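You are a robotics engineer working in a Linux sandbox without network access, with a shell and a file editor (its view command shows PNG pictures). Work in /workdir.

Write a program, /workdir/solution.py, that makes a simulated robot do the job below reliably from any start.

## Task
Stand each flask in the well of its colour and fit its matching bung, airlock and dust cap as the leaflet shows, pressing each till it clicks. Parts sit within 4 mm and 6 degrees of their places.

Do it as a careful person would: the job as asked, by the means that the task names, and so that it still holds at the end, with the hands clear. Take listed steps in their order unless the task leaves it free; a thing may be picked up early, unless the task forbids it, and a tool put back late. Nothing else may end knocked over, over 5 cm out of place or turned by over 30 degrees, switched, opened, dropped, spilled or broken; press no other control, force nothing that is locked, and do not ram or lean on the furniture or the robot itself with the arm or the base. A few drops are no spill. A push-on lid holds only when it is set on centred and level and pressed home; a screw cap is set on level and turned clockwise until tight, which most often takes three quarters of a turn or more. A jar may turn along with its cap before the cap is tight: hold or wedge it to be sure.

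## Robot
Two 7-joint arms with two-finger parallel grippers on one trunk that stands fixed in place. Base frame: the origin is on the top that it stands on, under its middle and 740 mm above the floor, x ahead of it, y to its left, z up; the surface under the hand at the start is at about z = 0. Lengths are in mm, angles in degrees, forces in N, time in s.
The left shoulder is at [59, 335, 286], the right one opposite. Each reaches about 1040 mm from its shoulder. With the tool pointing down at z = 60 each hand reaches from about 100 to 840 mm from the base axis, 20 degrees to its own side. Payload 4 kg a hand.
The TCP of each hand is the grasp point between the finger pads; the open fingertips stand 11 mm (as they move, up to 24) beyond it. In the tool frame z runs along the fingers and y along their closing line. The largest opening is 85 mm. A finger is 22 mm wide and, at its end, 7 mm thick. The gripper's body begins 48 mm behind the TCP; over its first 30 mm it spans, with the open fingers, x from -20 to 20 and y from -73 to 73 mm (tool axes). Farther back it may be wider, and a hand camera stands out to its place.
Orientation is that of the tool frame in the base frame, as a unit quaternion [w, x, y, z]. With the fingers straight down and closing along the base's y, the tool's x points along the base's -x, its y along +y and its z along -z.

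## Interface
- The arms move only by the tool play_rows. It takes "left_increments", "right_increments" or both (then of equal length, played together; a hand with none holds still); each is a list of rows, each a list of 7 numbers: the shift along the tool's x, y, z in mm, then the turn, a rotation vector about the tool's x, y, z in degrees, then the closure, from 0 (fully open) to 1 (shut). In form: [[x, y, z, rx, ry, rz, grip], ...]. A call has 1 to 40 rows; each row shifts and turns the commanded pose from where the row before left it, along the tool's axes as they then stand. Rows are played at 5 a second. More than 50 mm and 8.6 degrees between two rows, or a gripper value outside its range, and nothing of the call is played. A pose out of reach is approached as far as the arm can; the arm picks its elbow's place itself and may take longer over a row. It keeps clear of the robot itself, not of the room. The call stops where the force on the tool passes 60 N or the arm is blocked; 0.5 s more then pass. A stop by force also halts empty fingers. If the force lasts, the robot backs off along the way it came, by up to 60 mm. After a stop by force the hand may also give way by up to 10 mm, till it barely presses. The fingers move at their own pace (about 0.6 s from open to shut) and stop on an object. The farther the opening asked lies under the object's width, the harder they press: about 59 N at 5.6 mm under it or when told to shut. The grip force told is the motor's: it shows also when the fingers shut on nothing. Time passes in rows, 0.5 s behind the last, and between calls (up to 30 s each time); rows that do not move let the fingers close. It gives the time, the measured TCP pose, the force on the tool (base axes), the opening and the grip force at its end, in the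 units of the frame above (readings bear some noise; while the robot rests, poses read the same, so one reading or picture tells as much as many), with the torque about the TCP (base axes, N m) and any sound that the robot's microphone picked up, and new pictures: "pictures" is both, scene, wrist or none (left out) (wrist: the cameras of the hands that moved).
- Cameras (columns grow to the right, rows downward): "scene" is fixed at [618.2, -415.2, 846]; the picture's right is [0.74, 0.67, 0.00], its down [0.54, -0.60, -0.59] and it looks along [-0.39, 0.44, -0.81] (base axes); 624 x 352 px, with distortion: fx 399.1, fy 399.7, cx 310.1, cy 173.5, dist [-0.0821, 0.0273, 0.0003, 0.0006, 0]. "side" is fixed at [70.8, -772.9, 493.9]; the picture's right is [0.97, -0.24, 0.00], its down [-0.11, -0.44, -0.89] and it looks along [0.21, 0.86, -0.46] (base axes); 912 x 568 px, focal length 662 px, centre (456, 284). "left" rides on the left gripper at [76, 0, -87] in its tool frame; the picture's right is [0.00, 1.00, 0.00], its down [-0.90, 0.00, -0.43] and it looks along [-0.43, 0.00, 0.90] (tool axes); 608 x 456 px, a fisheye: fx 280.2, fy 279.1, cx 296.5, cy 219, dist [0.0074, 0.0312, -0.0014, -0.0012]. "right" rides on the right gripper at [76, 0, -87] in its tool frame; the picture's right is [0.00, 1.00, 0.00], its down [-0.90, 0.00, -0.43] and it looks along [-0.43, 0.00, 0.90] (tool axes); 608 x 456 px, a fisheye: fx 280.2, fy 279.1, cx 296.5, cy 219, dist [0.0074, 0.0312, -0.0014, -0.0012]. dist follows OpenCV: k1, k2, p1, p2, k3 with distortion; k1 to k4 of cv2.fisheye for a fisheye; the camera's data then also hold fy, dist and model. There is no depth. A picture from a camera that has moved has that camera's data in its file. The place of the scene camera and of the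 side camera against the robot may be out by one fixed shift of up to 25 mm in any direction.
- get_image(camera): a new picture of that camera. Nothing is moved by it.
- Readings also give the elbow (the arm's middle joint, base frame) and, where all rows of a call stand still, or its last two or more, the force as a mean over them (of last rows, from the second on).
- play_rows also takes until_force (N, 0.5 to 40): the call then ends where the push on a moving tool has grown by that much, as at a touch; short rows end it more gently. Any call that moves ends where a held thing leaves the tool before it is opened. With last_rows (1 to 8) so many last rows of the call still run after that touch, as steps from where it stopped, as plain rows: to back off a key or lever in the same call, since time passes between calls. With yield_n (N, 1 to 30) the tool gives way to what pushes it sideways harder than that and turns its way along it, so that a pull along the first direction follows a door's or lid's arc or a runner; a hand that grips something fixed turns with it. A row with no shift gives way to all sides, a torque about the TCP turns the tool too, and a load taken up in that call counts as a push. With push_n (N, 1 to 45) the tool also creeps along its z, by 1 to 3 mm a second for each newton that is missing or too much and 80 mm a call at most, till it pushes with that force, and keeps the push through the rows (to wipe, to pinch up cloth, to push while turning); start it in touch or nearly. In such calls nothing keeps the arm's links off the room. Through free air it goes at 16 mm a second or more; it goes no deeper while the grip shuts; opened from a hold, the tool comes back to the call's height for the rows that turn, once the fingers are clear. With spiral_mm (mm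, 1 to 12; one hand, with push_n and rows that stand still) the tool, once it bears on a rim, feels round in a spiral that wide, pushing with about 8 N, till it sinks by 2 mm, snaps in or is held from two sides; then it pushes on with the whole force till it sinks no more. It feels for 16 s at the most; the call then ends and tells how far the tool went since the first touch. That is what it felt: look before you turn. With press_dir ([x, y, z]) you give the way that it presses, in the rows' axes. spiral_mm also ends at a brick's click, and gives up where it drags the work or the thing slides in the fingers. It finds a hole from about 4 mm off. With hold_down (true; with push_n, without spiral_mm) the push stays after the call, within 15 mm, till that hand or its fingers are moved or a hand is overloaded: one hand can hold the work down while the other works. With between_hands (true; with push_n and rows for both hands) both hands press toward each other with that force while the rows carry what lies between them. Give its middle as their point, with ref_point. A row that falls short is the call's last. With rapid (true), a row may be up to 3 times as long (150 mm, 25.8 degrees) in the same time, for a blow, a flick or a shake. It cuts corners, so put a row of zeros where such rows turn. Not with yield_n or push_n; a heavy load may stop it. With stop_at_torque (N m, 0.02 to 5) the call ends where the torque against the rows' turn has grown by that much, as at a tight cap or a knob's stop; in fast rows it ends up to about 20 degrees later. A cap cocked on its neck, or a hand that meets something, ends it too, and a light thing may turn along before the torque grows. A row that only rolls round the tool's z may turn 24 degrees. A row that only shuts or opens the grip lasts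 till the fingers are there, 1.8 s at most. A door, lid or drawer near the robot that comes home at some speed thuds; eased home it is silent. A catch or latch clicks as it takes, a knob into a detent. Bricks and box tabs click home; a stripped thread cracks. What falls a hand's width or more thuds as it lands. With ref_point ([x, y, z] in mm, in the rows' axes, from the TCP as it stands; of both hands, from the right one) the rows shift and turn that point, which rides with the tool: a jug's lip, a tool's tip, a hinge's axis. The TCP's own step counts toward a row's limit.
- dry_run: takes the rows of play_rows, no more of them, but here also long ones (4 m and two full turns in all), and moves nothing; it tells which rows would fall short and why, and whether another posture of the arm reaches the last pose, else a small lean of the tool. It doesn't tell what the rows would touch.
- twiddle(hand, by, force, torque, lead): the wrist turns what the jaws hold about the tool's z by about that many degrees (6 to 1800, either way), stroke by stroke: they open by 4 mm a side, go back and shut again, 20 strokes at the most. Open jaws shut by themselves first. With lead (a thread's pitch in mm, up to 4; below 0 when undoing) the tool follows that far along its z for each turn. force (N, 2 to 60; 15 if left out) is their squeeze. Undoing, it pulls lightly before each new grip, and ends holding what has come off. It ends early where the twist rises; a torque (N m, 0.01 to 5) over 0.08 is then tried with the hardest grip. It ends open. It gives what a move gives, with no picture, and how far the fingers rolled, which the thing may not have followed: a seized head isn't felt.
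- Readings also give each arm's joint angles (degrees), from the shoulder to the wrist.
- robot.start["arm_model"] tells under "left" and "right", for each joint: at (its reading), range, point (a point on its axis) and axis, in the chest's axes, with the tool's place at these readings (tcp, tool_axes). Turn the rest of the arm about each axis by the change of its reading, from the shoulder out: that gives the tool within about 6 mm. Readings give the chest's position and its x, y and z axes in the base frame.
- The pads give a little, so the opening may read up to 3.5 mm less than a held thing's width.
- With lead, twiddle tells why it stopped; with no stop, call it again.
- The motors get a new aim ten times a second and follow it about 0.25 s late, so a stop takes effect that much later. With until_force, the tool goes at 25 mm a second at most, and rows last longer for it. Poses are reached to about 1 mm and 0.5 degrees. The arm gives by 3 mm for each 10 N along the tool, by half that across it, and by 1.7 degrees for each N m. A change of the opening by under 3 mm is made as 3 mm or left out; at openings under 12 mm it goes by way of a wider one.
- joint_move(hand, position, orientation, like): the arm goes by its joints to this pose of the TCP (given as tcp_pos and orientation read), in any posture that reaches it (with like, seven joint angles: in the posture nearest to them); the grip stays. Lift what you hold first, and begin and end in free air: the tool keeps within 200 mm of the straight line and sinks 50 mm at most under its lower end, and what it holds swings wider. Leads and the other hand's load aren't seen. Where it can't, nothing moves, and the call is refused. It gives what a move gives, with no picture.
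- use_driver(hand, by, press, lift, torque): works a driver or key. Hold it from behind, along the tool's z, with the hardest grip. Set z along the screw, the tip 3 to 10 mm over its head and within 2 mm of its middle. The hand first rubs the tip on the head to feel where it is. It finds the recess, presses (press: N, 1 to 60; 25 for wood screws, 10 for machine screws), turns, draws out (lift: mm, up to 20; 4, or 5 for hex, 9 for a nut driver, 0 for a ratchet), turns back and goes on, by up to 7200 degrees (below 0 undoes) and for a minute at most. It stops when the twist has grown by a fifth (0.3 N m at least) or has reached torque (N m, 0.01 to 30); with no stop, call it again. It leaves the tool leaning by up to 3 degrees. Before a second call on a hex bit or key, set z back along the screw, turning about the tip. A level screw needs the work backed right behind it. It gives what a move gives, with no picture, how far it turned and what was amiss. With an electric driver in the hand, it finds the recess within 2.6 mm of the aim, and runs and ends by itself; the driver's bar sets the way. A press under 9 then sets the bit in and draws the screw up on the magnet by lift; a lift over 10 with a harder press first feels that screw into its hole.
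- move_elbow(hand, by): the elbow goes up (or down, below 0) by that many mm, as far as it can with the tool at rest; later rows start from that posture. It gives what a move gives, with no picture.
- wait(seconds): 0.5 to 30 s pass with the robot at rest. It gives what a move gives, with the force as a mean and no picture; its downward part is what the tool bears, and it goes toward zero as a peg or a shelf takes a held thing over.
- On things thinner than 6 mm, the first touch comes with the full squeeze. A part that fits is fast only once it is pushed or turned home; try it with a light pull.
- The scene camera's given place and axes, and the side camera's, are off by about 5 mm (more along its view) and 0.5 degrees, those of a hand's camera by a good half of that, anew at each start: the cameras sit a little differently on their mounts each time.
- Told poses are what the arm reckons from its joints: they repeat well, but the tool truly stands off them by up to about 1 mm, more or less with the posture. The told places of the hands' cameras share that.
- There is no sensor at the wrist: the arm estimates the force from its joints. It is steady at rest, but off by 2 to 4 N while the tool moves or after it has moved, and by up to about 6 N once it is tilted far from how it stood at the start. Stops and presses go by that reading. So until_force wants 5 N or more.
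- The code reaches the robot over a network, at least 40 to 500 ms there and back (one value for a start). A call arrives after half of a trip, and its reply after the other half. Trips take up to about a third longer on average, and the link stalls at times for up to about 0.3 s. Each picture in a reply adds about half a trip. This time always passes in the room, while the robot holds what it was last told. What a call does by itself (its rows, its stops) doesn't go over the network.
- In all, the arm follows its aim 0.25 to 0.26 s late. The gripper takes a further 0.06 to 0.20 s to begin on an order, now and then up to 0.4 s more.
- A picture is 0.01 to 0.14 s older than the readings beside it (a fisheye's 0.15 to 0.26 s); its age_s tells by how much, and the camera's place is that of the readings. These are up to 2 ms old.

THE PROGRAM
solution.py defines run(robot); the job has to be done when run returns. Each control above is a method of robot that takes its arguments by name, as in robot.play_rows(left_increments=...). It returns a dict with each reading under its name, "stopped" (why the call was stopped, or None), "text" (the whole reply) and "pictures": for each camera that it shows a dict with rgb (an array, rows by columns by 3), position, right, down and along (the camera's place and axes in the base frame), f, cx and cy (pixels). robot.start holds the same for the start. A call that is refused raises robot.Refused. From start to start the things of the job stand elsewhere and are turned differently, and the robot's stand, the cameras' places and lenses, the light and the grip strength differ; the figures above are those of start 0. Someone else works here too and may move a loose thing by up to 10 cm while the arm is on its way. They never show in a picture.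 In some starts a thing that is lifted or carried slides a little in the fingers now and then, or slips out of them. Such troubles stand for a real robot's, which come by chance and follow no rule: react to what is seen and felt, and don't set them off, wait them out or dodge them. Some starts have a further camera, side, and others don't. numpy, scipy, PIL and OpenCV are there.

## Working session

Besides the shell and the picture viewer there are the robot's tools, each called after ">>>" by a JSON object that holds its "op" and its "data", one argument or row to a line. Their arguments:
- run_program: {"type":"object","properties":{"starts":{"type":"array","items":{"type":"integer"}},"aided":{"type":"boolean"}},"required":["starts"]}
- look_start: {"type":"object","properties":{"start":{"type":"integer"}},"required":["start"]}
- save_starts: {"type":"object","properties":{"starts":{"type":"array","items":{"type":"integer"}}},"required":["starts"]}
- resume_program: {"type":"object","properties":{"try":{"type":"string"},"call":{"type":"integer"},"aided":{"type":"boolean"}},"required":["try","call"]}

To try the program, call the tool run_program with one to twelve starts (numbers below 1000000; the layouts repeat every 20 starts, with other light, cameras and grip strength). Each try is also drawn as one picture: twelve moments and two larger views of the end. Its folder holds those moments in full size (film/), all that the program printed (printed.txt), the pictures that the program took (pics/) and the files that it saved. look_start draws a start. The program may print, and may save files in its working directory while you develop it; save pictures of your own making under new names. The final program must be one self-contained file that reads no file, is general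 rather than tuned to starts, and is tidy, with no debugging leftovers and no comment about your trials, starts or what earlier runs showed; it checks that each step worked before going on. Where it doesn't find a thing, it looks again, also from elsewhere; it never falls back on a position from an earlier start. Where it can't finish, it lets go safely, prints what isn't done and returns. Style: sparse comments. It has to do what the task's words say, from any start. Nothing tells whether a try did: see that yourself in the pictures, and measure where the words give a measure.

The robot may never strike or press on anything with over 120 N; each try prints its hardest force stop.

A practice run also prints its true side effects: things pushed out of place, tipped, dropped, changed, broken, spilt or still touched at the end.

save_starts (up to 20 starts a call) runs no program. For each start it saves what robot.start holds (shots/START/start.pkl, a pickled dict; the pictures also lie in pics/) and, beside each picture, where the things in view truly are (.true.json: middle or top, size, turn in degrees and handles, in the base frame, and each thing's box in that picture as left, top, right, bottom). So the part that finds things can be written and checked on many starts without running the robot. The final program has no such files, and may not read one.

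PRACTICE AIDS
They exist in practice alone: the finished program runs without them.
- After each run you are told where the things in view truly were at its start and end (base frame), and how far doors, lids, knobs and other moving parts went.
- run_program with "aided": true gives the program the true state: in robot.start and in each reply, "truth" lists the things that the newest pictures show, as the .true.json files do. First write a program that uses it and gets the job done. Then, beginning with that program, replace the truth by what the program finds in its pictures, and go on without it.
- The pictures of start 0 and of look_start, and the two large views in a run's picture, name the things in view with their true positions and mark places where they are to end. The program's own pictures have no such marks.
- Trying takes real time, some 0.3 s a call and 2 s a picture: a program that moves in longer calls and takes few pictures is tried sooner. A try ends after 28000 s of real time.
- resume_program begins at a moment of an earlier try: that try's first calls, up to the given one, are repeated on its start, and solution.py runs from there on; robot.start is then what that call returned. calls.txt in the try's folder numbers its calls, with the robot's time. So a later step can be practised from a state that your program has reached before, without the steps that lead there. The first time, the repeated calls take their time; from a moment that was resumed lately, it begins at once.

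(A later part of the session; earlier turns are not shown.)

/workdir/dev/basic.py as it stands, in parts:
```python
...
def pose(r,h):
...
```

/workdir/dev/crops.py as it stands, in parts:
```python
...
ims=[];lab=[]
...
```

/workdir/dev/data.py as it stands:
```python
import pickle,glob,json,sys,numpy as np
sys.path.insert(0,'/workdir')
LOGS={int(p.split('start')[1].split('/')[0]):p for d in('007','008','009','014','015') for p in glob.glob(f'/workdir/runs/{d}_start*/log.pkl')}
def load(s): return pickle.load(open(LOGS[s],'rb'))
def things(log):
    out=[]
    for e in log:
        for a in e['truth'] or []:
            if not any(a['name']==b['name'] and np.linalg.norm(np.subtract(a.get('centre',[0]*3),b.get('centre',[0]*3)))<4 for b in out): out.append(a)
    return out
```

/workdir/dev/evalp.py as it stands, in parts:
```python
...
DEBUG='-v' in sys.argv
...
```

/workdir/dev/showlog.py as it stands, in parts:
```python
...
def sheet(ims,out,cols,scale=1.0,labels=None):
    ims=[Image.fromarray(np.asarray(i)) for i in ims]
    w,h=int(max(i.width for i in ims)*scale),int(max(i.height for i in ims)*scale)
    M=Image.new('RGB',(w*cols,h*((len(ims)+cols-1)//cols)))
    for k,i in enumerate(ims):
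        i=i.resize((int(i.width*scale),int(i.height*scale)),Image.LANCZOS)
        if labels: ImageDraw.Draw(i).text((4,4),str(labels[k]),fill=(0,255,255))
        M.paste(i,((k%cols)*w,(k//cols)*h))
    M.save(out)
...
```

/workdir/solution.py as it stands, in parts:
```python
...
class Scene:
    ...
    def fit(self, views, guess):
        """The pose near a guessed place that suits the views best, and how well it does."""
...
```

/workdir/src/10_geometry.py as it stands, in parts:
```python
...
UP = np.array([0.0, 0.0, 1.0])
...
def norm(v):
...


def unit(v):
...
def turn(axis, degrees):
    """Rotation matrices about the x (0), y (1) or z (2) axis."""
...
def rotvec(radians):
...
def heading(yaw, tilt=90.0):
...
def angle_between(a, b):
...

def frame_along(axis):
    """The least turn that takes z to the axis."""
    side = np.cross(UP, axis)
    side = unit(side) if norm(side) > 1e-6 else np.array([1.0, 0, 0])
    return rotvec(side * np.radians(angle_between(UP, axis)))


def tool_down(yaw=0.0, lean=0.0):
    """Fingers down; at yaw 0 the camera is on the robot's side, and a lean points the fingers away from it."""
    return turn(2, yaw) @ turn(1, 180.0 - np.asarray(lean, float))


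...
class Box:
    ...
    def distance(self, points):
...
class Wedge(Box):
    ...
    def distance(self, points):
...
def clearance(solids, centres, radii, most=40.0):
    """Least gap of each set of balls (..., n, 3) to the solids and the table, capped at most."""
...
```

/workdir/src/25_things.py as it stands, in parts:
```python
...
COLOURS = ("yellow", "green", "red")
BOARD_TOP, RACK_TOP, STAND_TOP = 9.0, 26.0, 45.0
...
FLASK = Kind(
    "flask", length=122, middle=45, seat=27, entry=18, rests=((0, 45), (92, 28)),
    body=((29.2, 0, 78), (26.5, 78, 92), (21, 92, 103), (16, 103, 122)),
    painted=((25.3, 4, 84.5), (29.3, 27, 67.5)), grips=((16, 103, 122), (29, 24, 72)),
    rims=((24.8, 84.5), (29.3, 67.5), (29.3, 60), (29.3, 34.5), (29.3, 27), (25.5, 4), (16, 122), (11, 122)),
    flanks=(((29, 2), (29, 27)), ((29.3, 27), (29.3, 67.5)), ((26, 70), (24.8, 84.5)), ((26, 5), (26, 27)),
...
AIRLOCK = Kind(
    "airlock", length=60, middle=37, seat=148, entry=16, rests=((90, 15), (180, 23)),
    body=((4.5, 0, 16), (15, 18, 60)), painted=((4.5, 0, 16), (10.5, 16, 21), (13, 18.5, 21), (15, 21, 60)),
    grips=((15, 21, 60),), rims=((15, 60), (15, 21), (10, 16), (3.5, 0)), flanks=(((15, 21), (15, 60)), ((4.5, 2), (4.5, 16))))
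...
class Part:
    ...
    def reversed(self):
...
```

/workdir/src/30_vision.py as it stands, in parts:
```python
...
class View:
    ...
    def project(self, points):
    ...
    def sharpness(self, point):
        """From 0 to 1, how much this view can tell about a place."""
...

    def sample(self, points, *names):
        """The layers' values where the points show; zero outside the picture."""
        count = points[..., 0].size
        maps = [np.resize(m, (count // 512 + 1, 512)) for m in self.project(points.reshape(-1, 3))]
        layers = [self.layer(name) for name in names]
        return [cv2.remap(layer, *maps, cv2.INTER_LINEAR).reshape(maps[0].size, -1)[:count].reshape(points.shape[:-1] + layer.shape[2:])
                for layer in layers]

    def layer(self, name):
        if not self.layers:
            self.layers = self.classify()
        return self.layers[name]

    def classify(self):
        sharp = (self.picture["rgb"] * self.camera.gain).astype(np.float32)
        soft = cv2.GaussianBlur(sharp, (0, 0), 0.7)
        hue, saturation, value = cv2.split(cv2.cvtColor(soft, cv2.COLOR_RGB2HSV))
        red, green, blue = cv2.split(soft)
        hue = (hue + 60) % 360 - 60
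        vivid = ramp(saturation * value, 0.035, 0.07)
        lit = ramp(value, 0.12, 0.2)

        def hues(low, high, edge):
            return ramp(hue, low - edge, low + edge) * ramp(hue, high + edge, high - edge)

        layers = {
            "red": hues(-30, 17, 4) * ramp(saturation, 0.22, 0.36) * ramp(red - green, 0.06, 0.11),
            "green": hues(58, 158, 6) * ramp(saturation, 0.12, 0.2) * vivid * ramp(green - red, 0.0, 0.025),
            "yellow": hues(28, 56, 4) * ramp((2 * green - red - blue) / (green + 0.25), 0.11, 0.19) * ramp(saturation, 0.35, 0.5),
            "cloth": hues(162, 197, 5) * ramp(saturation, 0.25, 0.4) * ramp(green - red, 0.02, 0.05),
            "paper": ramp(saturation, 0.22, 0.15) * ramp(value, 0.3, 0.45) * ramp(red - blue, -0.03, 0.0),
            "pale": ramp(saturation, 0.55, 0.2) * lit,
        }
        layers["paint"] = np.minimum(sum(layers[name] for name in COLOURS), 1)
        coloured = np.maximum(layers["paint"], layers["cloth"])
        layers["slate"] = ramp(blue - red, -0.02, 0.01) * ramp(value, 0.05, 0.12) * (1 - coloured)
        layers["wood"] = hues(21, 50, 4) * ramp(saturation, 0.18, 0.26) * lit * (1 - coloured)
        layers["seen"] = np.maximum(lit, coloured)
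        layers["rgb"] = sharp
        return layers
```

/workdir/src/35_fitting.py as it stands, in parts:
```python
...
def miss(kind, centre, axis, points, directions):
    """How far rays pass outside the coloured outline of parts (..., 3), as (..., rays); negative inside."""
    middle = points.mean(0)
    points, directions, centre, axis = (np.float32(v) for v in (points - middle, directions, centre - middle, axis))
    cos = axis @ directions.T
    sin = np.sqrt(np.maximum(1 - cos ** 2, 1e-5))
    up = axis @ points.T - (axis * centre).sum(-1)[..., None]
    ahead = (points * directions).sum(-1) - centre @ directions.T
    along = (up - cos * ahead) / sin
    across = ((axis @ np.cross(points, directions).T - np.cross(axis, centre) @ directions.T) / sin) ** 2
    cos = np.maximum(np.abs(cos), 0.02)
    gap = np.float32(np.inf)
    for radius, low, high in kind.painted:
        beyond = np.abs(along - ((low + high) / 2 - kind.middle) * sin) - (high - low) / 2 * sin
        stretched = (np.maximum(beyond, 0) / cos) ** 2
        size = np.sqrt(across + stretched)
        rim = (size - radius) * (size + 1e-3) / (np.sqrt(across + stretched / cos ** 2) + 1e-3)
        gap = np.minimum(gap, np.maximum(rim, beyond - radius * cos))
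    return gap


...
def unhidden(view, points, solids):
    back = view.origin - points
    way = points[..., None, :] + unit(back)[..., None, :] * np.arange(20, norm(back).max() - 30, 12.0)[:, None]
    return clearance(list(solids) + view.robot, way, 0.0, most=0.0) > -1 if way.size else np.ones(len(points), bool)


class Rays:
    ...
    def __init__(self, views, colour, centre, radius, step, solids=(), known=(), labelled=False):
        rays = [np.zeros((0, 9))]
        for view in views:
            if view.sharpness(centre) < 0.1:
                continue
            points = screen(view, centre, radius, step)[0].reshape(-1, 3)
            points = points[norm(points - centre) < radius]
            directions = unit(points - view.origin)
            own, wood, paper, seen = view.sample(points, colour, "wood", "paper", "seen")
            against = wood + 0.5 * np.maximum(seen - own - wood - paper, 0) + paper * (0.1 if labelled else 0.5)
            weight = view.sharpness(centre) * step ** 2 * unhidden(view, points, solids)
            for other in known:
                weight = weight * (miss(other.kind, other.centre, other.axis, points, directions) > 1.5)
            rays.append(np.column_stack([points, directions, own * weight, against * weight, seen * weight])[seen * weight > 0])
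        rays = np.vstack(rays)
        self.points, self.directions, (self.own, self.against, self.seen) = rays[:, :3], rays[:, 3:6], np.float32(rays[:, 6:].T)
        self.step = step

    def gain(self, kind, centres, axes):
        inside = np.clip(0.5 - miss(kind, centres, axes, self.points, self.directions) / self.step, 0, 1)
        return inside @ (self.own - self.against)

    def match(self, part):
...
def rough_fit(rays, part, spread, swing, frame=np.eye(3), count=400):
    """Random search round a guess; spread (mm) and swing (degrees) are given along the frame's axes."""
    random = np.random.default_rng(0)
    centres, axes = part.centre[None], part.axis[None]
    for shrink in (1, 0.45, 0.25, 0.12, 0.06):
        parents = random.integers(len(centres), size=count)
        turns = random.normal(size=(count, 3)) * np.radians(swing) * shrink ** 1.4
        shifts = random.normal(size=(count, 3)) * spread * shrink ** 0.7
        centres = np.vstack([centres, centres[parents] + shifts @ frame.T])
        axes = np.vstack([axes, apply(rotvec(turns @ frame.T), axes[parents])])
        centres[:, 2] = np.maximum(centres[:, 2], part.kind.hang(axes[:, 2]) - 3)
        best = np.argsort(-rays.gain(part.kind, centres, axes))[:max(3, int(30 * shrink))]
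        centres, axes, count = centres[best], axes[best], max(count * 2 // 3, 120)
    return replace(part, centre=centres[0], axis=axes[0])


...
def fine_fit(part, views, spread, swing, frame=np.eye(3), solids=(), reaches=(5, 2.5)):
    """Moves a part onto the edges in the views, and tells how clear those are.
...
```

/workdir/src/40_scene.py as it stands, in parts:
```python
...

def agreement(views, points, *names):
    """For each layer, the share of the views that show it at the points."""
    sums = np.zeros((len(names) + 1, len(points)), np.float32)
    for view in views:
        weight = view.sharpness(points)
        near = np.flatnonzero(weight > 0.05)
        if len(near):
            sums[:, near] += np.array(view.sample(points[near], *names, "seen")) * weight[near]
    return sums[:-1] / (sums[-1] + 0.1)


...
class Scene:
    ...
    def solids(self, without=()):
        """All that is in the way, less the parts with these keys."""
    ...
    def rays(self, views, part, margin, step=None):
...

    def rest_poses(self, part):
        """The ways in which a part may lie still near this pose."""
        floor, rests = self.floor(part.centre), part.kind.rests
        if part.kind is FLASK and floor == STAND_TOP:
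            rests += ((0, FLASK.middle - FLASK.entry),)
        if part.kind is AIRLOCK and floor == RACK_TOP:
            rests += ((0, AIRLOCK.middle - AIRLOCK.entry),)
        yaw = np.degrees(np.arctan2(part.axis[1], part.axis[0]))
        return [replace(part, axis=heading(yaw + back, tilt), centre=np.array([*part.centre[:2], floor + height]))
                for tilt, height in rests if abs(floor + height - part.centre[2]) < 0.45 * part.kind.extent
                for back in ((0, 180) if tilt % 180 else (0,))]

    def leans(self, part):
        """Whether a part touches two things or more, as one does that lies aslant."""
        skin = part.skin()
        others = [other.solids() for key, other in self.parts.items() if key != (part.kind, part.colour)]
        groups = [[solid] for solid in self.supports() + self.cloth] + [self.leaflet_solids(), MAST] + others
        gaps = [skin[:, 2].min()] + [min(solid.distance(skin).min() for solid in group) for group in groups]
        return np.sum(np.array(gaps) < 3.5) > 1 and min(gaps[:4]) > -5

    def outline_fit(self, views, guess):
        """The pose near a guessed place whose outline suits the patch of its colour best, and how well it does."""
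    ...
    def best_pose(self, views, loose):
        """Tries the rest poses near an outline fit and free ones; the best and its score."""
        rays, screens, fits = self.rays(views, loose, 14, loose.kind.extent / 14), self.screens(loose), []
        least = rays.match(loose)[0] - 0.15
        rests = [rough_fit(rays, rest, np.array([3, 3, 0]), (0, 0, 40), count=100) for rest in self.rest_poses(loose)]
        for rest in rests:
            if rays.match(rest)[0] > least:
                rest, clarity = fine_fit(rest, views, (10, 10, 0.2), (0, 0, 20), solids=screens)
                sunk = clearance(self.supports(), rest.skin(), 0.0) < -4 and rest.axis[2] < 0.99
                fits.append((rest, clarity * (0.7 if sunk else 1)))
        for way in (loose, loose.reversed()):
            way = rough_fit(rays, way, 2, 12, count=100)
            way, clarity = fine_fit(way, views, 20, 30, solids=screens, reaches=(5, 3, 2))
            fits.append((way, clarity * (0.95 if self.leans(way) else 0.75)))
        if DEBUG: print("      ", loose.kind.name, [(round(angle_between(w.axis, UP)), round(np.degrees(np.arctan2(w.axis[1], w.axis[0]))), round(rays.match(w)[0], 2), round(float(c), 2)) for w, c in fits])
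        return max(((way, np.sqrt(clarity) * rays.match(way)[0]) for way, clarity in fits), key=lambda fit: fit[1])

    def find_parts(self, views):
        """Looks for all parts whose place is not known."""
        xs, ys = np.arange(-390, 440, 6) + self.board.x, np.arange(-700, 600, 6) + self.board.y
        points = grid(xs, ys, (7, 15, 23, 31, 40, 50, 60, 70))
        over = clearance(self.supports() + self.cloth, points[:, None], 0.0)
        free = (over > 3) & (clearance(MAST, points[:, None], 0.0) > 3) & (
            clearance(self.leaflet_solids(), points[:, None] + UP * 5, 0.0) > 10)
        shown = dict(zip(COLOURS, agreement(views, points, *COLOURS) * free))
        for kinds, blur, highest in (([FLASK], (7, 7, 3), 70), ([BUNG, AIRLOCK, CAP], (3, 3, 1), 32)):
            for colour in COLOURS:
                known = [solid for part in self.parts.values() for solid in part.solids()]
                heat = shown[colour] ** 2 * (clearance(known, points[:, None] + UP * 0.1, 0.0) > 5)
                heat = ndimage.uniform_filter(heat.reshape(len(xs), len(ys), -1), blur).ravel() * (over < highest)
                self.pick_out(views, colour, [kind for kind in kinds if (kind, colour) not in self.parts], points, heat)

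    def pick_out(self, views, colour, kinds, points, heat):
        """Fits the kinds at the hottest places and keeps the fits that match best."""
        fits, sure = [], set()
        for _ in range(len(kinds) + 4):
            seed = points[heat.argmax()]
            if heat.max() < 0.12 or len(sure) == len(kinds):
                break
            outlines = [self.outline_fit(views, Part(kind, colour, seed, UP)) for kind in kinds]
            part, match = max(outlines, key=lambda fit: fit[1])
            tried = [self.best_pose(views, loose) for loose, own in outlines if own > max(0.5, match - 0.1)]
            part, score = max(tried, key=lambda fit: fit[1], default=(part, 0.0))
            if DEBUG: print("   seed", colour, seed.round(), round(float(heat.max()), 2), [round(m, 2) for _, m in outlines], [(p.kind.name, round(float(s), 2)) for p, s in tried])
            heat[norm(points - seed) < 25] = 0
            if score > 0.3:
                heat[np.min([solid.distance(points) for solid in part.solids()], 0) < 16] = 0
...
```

View /workdir/a.png

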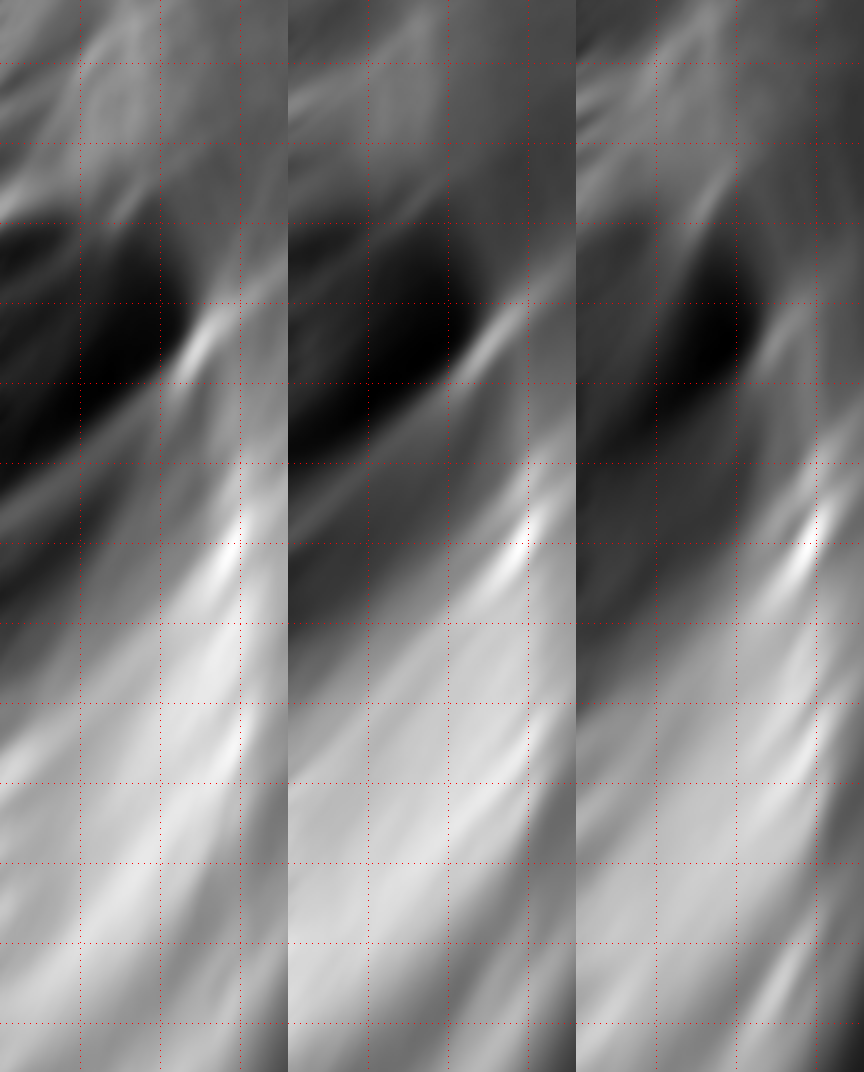

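```bash
cd /workdir && sed -i "s/ims=\[Image.fromarray(np.asarray(i)) for i in ims\]/ims=[Image.fromarray(np.asarray(i)).convert('RGB') for i in ims]/" dev/showlog.py && python3 dev/crops.py 24,244,-146,45,50,red 32,225,210,55,80,green 35,523,207,27,80,red
```

```text
(no output)
```

View /workdir/a.png

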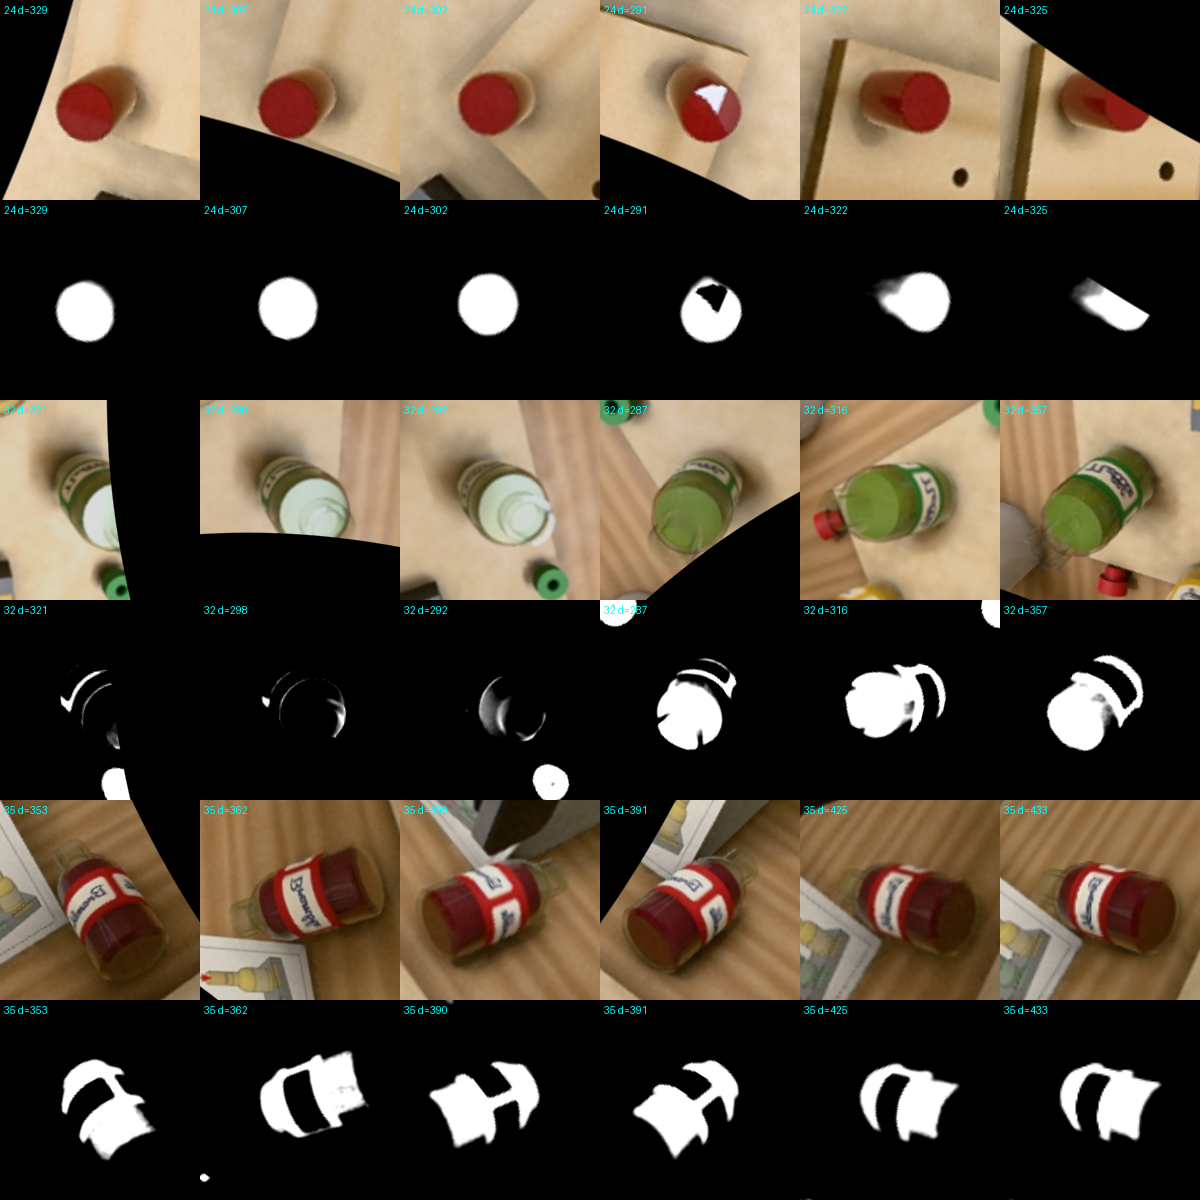

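```bash
cd /workdir && python3 - <<'E'
p='src/30_vision.py'; s=open(p).read()
s=s.replace('''        layers = [self.layer(name) for name in names]
        return [cv2.remap(layer, *maps, cv2.INTER_LINEAR).reshape(maps[0].size, -1)[:count].reshape(points.shape[:-1] + layer.shape[2:])
                for layer in layers]

    def layer(self, name):
        if not self.layers:
            self.layers = self.classify()
        return self.layers[name]

    def classify(self):
        sharp = (self.picture["rgb"] * self.camera.gain).astype(np.float32)
        soft = cv2.GaussianBlur(sharp, (0, 0), 0.7)
''','''        return [cv2.remap(layer, *maps, cv2.INTER_LINEAR).reshape(maps[0].size, -1)[:count].reshape(points.shape[:-1] + layer.shape[2:])
                for layer in map(self.layer, names)]

    def layer(self, name):
        if name == "rgb":
            return self.picture["rgb"] * np.float32(self.camera.gain)
        self.layers = self.layers or self.classify()
        return self.layers[name] * np.float32(1 / 255)

    def classify(self):
        soft = cv2.GaussianBlur(self.layer("rgb"), (0, 0), 0.7)
''')
s=s.replace('''        layers["rgb"] = sharp
        return layers
''','''        layers["matt"] = layers["seen"] * (1 - 0.7 * layers["paper"] * (1 - coloured))
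        return {name: np.uint8(layer * 255) for name, layer in layers.items()}
''')
open(p,'w').write(s)
p='src/40_scene.py'; s=open(p).read()
s=s.replace('''def agreement(views, points, *names):
    """For each layer, the share of the views that show it at the points."""''','''def agreement(views, points, *names, among="seen"):
    """For each layer, the share of the views that show it at the points."""''')
s=s.replace('''view.sample(points[near], *names, "seen"))''','''view.sample(points[near], *names, among))''')
s=s.replace("agreement(views, points, *COLOURS) * free","agreement(views, points, *COLOURS, among=\"matt\") * free")
a=s.index("    def rest_poses"); b=s.index("    def leans")
s=s[:a]+'''    def rest_poses(self, part):
        """The ways in which a part may lie still near this pose."""
        kind, yaw, poses = part.kind, yaw_of(part.axis), []
        for floor in {self.floor(part.centre + 7 * side) for side in heading(np.arange(0, 360, 90))}:
            holed = (kind, floor) in ((FLASK, STAND_TOP), (AIRLOCK, RACK_TOP))
            poses += [replace(part, axis=heading(yaw + back, tilt), centre=np.array([*part.centre[:2], floor + height]))
                      for tilt, height in kind.rests + holed * ((0, kind.middle - kind.entry),)
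                      for back in ((0, 180) if tilt % 180 else (0,))]
        return [pose for pose in poses if abs(pose.centre[2] - part.centre[2]) < 8 + 0.25 * kind.extent]

'''+s[b:]
s=s.replace('''        for way in (loose, loose.reversed()):
            way = rough_fit(rays, way, 2, 12, count=100)
            way, clarity = fine_fit(way, views, 20, 30, solids=screens, reaches=(5, 3, 2))
            fits.append((way, clarity * (0.95 if self.leans(way) else 0.75)))
''','''        for way in (loose, loose.reversed()):
            way, clarity = fine_fit(rough_fit(rays, way, 2, 12, count=100), views, 20, 30, solids=screens, reaches=(5, 3, 2))
            apart = all(angle_between(way.axis, rest.axis) > 7 or norm(way.centre - rest.centre) > 5 for rest, _ in fits)
            fits.append((way, clarity * (0.95 if apart and self.leans(way) else 0.75)))
''')
s=s.replace("own > max(0.5, match - 0.1)","own > max(0.45, match - 0.15)")
open(p,'w').write(s)
p='src/10_geometry.py'; s=open(p).read()
a=s.index("def frame_along"); b=s.index("def tool_down")
s=s[:a]+'''def yaw_of(v):
    return np.degrees(np.arctan2(v[..., 1], v[..., 0]))


def frame_along(axis):
    """Axes whose z is the given one and whose y is level."""
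    return turn(2, yaw_of(axis)) @ turn(1, angle_between(axis, UP))


def least_turn(start, end):
    return rotvec(unit(np.cross(start, end)) * np.radians(angle_between(start, end)))


'''+s[b:]
open(p,'w').write(s)
E
export OMP_NUM_THREADS=1; (python3 dev/evalp.py 20 21 22 23 24 25 26 27 28 29 > /tmp/e1.txt 2>&1 & python3 dev/evalp.py 30 31 32 33 34 35 36 37 38 39 > /tmp/e2.txt 2>&1; wait); cat /tmp/e1.txt /tmp/e2.txt
```

```text
Still running in the background as job /tmp/bash_jobs.1000/a647929d61e4 (pid 3312).
```

```bash
cat /tmp/bash_jobs.1000/a647929d61e4/stdout
```

```text
20 True [0.25 0.92 0.74] n 12 t 4 49
21 True [0.19 0.84 0.57] n 12 t 4 63
22 True [0.19 0.96 0.84] n 12 t 4 68
     green dust cap   [ 1.3 -0.  -3.4] tilt 20.0 23 score 0.73
23 True [0.24 0.95 0.85] board [-0.5 -1.8 -0.1] stand [-0.2 -0.3 -0.1] leaf [ 0.1 -0.2  0.1] 21 0.24 n 12 t 4 61
24 True [0.23 0.93 0.77] n 12 t 4 101
     yellow dust cap  [ 0.2  0.1 -0.3] tilt 0.0 0 score 0.41
     green airlock    [ -1.4 -20.9  -2.7] tilt 94.4 90 score 0.36
     red airlock      [ 0.1  0.2 -0.6] tilt 0.0 0 score 0.37
25 True [0.28 0.99 0.74] n 12 t 4 65
     red flask        [ 2.1 -0.7 -0.5] tilt 59.5 60 score 0.47
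26 True [0.28 0.95 0.79] n 12 t 4 59
27 True [0.2  0.88 0.76] board [0.5 0.8 0.1] stand [ 0.7 -0.   0. ] leaf [ 2.5 -2.6 -0.2] 21 0.25 n 12 t 4 62
     red flask        [ 0.3 -0.1 -0.3] tilt 0.0 0 score 0.41
28 True [0.24 0.96 0.88] n 12 t 3 70
     yellow dust cap  [-0.1  0.4 -0.1] tilt 0.0 0 score 0.41
29 True [0.24 0.94 0.75] n 12 t 3 54
30 True [0.27 0.95 0.75] n 12 t 3 62
     green airlock    [-1.2  2.  -0.1] tilt 90.0 90 score 0.59
31 True [0.3  0.94 0.73] n 12 t 3 68
     green dust cap   [-0.  -0.2 -0.9] tilt 21.8 26 score 0.66
32 True [0.24 0.86 0.74] n 12 t 4 65
33 True [0.27 0.91 0.73] n 12 t 4 75
34 True [0.26 0.89 0.78] n 12 t 4 63
35 True [0.24 0.9  0.73] n 12 t 4 61
     red flask        [-26.8  -3.4   0.3] tilt 92.0 92 score 0.41
     yellow airlock   [-3.  -0.4 -0.2] tilt 90.0 90 score 0.52
36 True [0.19 0.89 0.76] n 12 t 4 54
     green dust cap   [-0.1  0.9 -2.2] tilt 23.2 26 score 0.70
37 True [0.26 0.96 0.89] n 12 t 4 59
     green dust cap   [ 2.  -0.4  2.6] tilt 180.0 21 score 0.66
38 True [0.32 0.99 0.86] n 12 t 4 58
39 True [0.26 0.95 0.8 ] n 12 t 3 71
     yellow airlock   [ 1.1 -0.2 -3.6] tilt 26.0 30 score 0.57
     yellow dust cap  [-0.3 -0.2 -0.3] tilt 0.0 0 score 0.41
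```

```bash
cd /workdir && python3 - <<'E'
p='src/30_vision.py'; s=open(p).read()
a=s.index("    def sample(self"); b=s.index("        hue, saturation, value")
s=s[:a]+'''    def sample(self, points, *names):
        """The layers' values where the points show; zero outside the picture."""
        count = points[..., 0].size
        maps = [np.resize(m, (count // 512 + 1, 512)) for m in self.project(points.reshape(-1, 3))]
        self.layers = self.layers or self.classify()
        values = [cv2.remap(self.layers[name], *maps, cv2.INTER_LINEAR).reshape(maps[0].size, -1)[:count] for name in names]
        return [v.reshape(points.shape[:-1] + v.shape[1:]).squeeze(()) / np.float32(SCALE[v.dtype.type]) for v in values]

    def classify(self):
        sharp = self.picture["rgb"] * np.float32(self.camera.gain)
        soft = cv2.GaussianBlur(sharp, (0, 0), 0.7)
'''+s[b:]
s=s.replace('''        return [v.reshape(points.shape[:-1] + v.shape[1:]).squeeze(()) / np.float32(SCALE[v.dtype.type]) for v in values]
''','''        return [v.reshape(points.shape) / np.float32(20000) if name == "rgb" else v.reshape(points.shape[:-1]) / np.float32(255)
                for name, v in zip(names, values)]
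''')
s=s.replace('''        return {name: np.uint8(layer * 255) for name, layer in layers.items()}''','''        return {name: np.uint8(layer * 255) for name, layer in layers.items()} | {"rgb": np.uint16(sharp * 20000)}''')
open(p,'w').write(s)
E
export OMP_NUM_THREADS=1; python3 -m cProfile -s cumtime dev/evalp.py -v 24 > /tmp/e1.txt; grep -B3 -E "seed green" /tmp/e1.txt | cut -c1-200; grep -A28 "Ordered by" /tmp/e1.txt | cut -c1-140
```

```text
       flask [(0, -150, 0.77, 0.45), (0, -167, 0.79, 0.5), (92, -117, 0.65, 0.28), (1, -153, 0.79, 0.37), (163, 57, 0.79, 0.38)]
   seed yellow [357. 361.  70.] 0.94 [0.8] [('flask', 0.56)]
       flask [(0, -71, 0.71, 0.52), (23, -54, 0.74, 0.33), (153, 134, 0.71, 0.35)]
   seed green [183. 349.  70.] 0.8 [0.74] [('flask', 0.51)]
--
       bung [(0, 129, 0.66, 0.39), (63, 86, 0.64, 0.37), (63, -99, 0.63, 0.34), (90, 82, 0.62, 0.33), (90, -107, 0.64, 0.35), (180, 161, 0.61, 0.37), (116, 76, 0.63, 0.36), (92, -94, 0.55, 0.31)]
       airlock [(90, -108, 0.61, 0.3), (90, 75, 0.64, 0.26), (180, 22, 0.6, 0.32), (61, -107, 0.61, 0.23), (89, 87, 0.61, 0.35)]
       dust cap [(90, 154, 0.49, 0.3), (90, -28, 0.53, 0.34), (127, 178, 0.59, 0.32), (53, -3, 0.59, 0.28)]
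   seed green [ 357. -227.   31.] 0.97 [0.61, 0.63, 0.62] [('bung', 0.41), ('airlock', 0.36), ('dust cap', 0.33)]
       bung [(0, 162, 0.65, 0.31), (63, 141, 0.71, 0.2), (63, 81, 0.64, 0.2), (90, 148, 0.5, 0.19), (90, -44, 0.55, 0.21), (180, 49, 0.63, 0.18), (0, 161, 0.63, 0.29), (63, 109, 0.66, 0.28), (63, 68, 
       airlock [(90, -110, 0.61, 0.29), (90, 74, 0.64, 0.26), (180, 27, 0.6, 0.32), (54, -110, 0.62, 0.22), (97, 83, 0.59, 0.21)]
       dust cap [(0, 115, 0.74, 0.43), (90, -53, 0.53, 0.21), (90, 115, 0.6, 0.19), (180, -41, 0.74, 0.28), (0, 179, 0.79, 0.53), (180, -6, 0.79, 0.52), (6, 126, 0.79, 0.4), (171, -4, 0.79, 0.38)]
   seed green [ 345. -251.   31.] 0.96 [0.69, 0.65, 0.72] [('bung', 0.37), ('airlock', 0.34), ('dust cap', 0.58)]
       bung [(0, -12, 0.89, 0.71), (63, -10, 0.84, 0.5), (63, -17, 0.84, 0.5), (90, 148, 0.82, 0.46), (90, -8, 0.8, 0.41), (180, 25, 0.72, 0.41), (3, -13, 0.89, 0.53), (178, 150, 0.88, 0.43)]
       airlock [(180, -151, 0.69, 0.29), (173, 154, 0.74, 0.35), (38, -35, 0.68, 0.27)]
       dust cap [(0, -87, 0.71, 0.32), (90, 178, 0.75, 0.35), (90, -7, 0.75, 0.33), (180, 160, 0.7, 0.39), (109, 179, 0.84, 0.34), (72, -3, 0.82, 0.31)]
   seed green [171. 187.  31.] 0.92 [0.89, 0.77, 0.83] [('bung', 0.75), ('airlock', 0.44), ('dust cap', 0.49)]
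   seed green [159. 379.  31.] 0.81 [0.0, 0.0, 0.0] []
       bung [(89, 72, 0.52, 0.14), (83, -78, 0.49, 0.13)]
       airlock [(90, -91, 0.49, 0.14), (100, 78, 0.61, 0.15)]
       dust cap [(0, -10, 0.4, 0.12), (180, 8, 0.41, 0.15), (91, 178, 0.58, 0.24), (96, -4, 0.6, 0.22)]
   seed green [261.  43.  50.] 0.65 [0.5, 0.6, 0.6] [('bung', 0.2), ('airlock', 0.24), ('dust cap', 0.29)]
       bung [(180, 156, 0.49, 0.17), (70, -82, 0.48, 0.13), (85, 72, 0.5, 0.13)]
       airlock [(93, 88, 0.5, 0.15), (84, -90, 0.51, 0.14)]
       dust cap [(88, -3, 0.59, 0.23), (91, 179, 0.59, 0.21)]
   seed green [261.  73.  50.] 0.61 [0.54, 0.57, 0.62] [('bung', 0.2), ('airlock', 0.19), ('dust cap', 0.28)]
   seed green [147. 385.   7.] 0.6 [0.0, 0.0, 0.0] []
   Ordered by: cumulative time

   ncalls  tottime  percall  cumtime  percall filename:lineno(function)
    531/1    0.023    0.000   89.796   89.796 {built-in method builtins.exec}
        1    0.001    0.001   89.796   89.796 evalp.py:1(<module>)
        1    0.012    0.012   85.709   85.709 <string>:943(find_parts)
        6    0.041    0.007   85.366   14.228 <string>:958(pick_out)
       47    0.015    0.000   70.962    1.510 <string>:926(best_pose)
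      317    0.372    0.001   48.704    0.154 <string>:602(rough_fit)
     1585    4.453    0.003   47.909    0.030 <string>:588(gain)
     8662   42.197    0.005   44.572    0.005 <string>:533(miss)
      227    0.298    0.001   27.867    0.123 <string>:696(fine_fit)
      548    1.005    0.002   21.198    0.039 <string>:655(__init__)
     5326    1.286    0.000   14.629    0.003 <string>:618(wires)
     6399    1.114    0.000   14.218    0.002 <string>:561(unhidden)
       66    0.002    0.000   14.080    0.213 <string>:918(outline_fit)
     6553    5.388    0.001   13.060    0.002 <string>:143(clearance)
      113    0.003    0.000    7.488    0.066 <string>:891(rays)
      113    0.111    0.001    7.449    0.066 <string>:570(__init__)
   199086    4.671    0.000    4.671    0.000 {method 'reduce' of 'numpy.ufunc' objects}
    39855    1.020    0.000    4.475    0.000 <string>:90(distance)
     2740    3.726    0.001    4.225    0.002 <string>:680(score)
    46337    0.368    0.000    4.054    0.000 <string>:81(box_distance)
        1    0.000    0.000    3.523    3.523 <string>:815(find_fixtures)
    70642    1.117    0.000    3.343    0.000 numeric.py:1556(cross)
    52835    0.027    0.000    2.968    0.000 {method 'max' of 'numpy.ndarray' objects}
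    52835    0.018    0.000    2.941    0.000 _methods.py:41(_amax)
        3    0.006    0.002    2.896    0.965 <string>:748(find_spot)
     6598    0.214    0.000    2.661    0.000 <string>:493(sample)
```

```bash
cd /workdir && python3 - <<'E'
p='src/35_fitting.py'; s=open(p).read()
s=s.replace('''        rays = np.vstack(rays)
        self.points''','''        rays = np.random.default_rng(0).permutation(np.vstack(rays))
        self.points''')
s=s.replace('''    def gain(self, kind, centres, axes):
        inside = np.clip(0.5 - miss(kind, centres, axes, self.points, self.directions) / self.step, 0, 1)
        return inside @ (self.own - self.against)
''','''    def gain(self, kind, centres, axes, count):
        inside = np.clip(0.5 - miss(kind, centres, axes, self.points[:count], self.directions[:count]) / self.step, 0, 1)
        return inside @ (self.own - self.against)[:count]
''')
s=s.replace('''        best = np.argsort(-rays.gain(part.kind, centres, axes))[:max(3, int(30 * shrink))]
        centres, axes, count = centres[best], axes[best], max(count * 2 // 3, 120)''','''        best = np.argsort(-rays.gain(part.kind, centres, axes, int(1300 / shrink ** 0.4)))[:max(3, int(30 * shrink))]
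        centres, axes, count = centres[best], axes[best], max(count * 2 // 3, 60)''')
s=s.replace('''    back = view.origin - points
    way = points[..., None, :] + unit(back)[..., None, :] * np.arange(20, norm(back).max() - 30, 12.0)[:, None]
    return clearance(list(solids) + view.robot, way, 0.0, most=0.0) > -1 if way.size else np.ones(len(points), bool)
''','''    middle = points.mean(0)
    steps = np.arange(20, max(norm(view.origin - middle) - 30, 21), 12.0)[:, None]
    line, spread = middle + unit(view.origin - middle) * steps, norm(points - middle).max()
    near = [solid for solid in [*solids, *view.robot] if solid.distance(line).min() < spread]
    return clearance(near, points[:, None] + unit(view.origin - points)[:, None] * steps, 0.0, most=0.0) > -1
''')
open(p,'w').write(s)
p='src/40_scene.py'; s=open(p).read()
s=s.replace('''        rests = [rough_fit(rays, rest, np.array([3, 3, 0]), (0, 0, 40), count=100) for rest in self.rest_poses(loose)]
        for rest in rests:
''','''        for rest in self.rest_poses(loose):
            rest = rough_fit(rays, rest, np.array([3, 3, 0]), (0, 0, 40), count=100)
''')
a=s.index("    def pick_out")
s=s[:a]+'''    def identify(self, views, colour, kinds, seed):
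        """Which of the kinds lies at a place: its pose and score."""
        views = sorted(views, key=lambda view: -view.sharpness(seed) * view.sample(seed[None], "seen")[0][0])[:8]
        outlines = sorted((self.outline_fit(views, Part(kind, colour, seed, UP)) for kind in kinds), key=lambda fit: -fit[1])
        best = outlines[0][0], 0.0
        for loose, match in outlines:
            if match > max(0.45, outlines[0][1] - 0.15, best[1] / 0.75):
                best = max(best, self.best_pose(views, loose), key=lambda fit: fit[1])
        if DEBUG: print("   seed", colour, seed.round(), [(p.kind.name, round(m, 2)) for p, m in outlines], best[0].kind.name, round(float(best[1]), 2))
        return best

    def pick_out(self, views, colour, kinds, points, heat):
        """Tries the hottest places in turn; doubtful ones are tried again once the clear ones are known."""
        doubtful = []
        for _ in range(len(kinds) + 4):
            if heat.max() < 0.12 or not kinds:
                break
            seed = points[heat.argmax()]
            part, score = self.identify(views, colour, kinds, seed)
            heat[norm(points - seed) < 25] = 0
            if score > (0.4 if part.kind is FLASK else 0.52):
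                kinds = self.accept(part, kinds, score)
                heat[np.min([solid.distance(points) for solid in part.solids()], 0) < 16] = 0
            elif score > 0.25:
                doubtful.append((score, seed))
        for _, seed in sorted(doubtful, key=lambda entry: -entry[0]):
            if kinds:
                part, score = self.identify(views, colour, kinds, seed)
                kinds = self.accept(part, kinds, score) if score > 0.33 else kinds

    def accept(self, part, kinds, score):
        taken = [solid for other in self.parts.values() for solid in other.solids()]
        if clearance(taken, part.centre[None], 0.0) < 3:
            return kinds
        self.parts[part.kind, part.colour] = part
        self.marks[part.kind, part.colour] = score
        return [kind for kind in kinds if kind is not part.kind]


'''
open(p,'w').write(s)
E
export OMP_NUM_THREADS=1; (python3 dev/evalp.py 20 21 22 23 24 25 26 27 28 29 > /tmp/e1.txt 2>&1 & python3 dev/evalp.py 30 31 32 33 34 35 36 37 38 39 > /tmp/e2.txt 2>&1; wait); cat /tmp/e1.txt /tmp/e2.txt
```

```text
20 True [0.25 0.92 0.74] n 12 t 3 11
21 True [0.19 0.84 0.57] n 12 t 3 8
22 True [0.19 0.96 0.84] n 12 t 3 10
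     green dust cap   [ 1.3  0.  -3.4] tilt 20.0 23 score 0.73
23 True [0.24 0.95 0.85] board [-0.5 -1.8 -0.1] stand [-0.2 -0.3 -0.1] leaf [ 0.1 -0.2  0.1] 21 0.24 n 12 t 3 12
24 True [0.23 0.93 0.77] n 12 t 4 11
     yellow dust cap  [ 0.2  0.1 -0.2] tilt 0.0 0 score 0.39
     red airlock      [ 0.1  0.3 -0.6] tilt 0.0 0 score 0.37
25 True [0.28 0.99 0.74] n 12 t 4 11
26 True [0.28 0.95 0.79] n 12 t 3 8
27 True [0.2  0.88 0.76] board [0.5 0.8 0.1] stand [ 0.7 -0.   0. ] leaf [ 2.5 -2.6 -0.2] 21 0.25 n 12 t 3 10
     red flask        [ 0.2 -0.1 -0.2] tilt 0.0 0 score 0.40
     green dust cap   [ 1.7 -0.1  2.7] tilt 180.0 21 score 0.64
28 True [0.24 0.96 0.88] n 12 t 3 12
     yellow dust cap  [-0.1  0.6 -0.1] tilt 0.0 0 score 0.39
29 True [0.24 0.94 0.75] n 12 t 4 13
30 True [0.27 0.95 0.75] n 12 t 3 13
     green airlock    [-1.2  2.  -0.1] tilt 90.0 90 score 0.59
31 True [0.3  0.94 0.73] n 12 t 3 7
     green dust cap   [-0.  -0.1 -1.1] tilt 21.8 26 score 0.65
32 True [0.24 0.86 0.74] n 12 t 3 11
33 True [0.27 0.91 0.73] n 12 t 3 13
34 True [0.26 0.89 0.78] n 12 t 3 9
     green dust cap   [ 0.2 -0.4  0. ] tilt 180.0 0 score 0.67
35 True [0.24 0.9  0.73] n 12 t 3 8
     yellow airlock   [-2.6 -0.2 -0.2] tilt 90.0 90 score 0.56
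36 True [0.19 0.89 0.76] n 12 t 3 11
     green dust cap   [-0.1  0.9 -2.2] tilt 23.2 26 score 0.70
37 True [0.26 0.96 0.89] n 12 t 3 11
38 True [0.32 0.99 0.86] n 12 t 3 9
39 True [0.26 0.95 0.8 ] n 12 t 3 9
     yellow airlock   [ 1.1 -0.2 -3.5] tilt 26.1 30 score 0.58
     yellow dust cap  [-0.3 -0.3 -0.2] tilt 0.0 0 score 0.39
```

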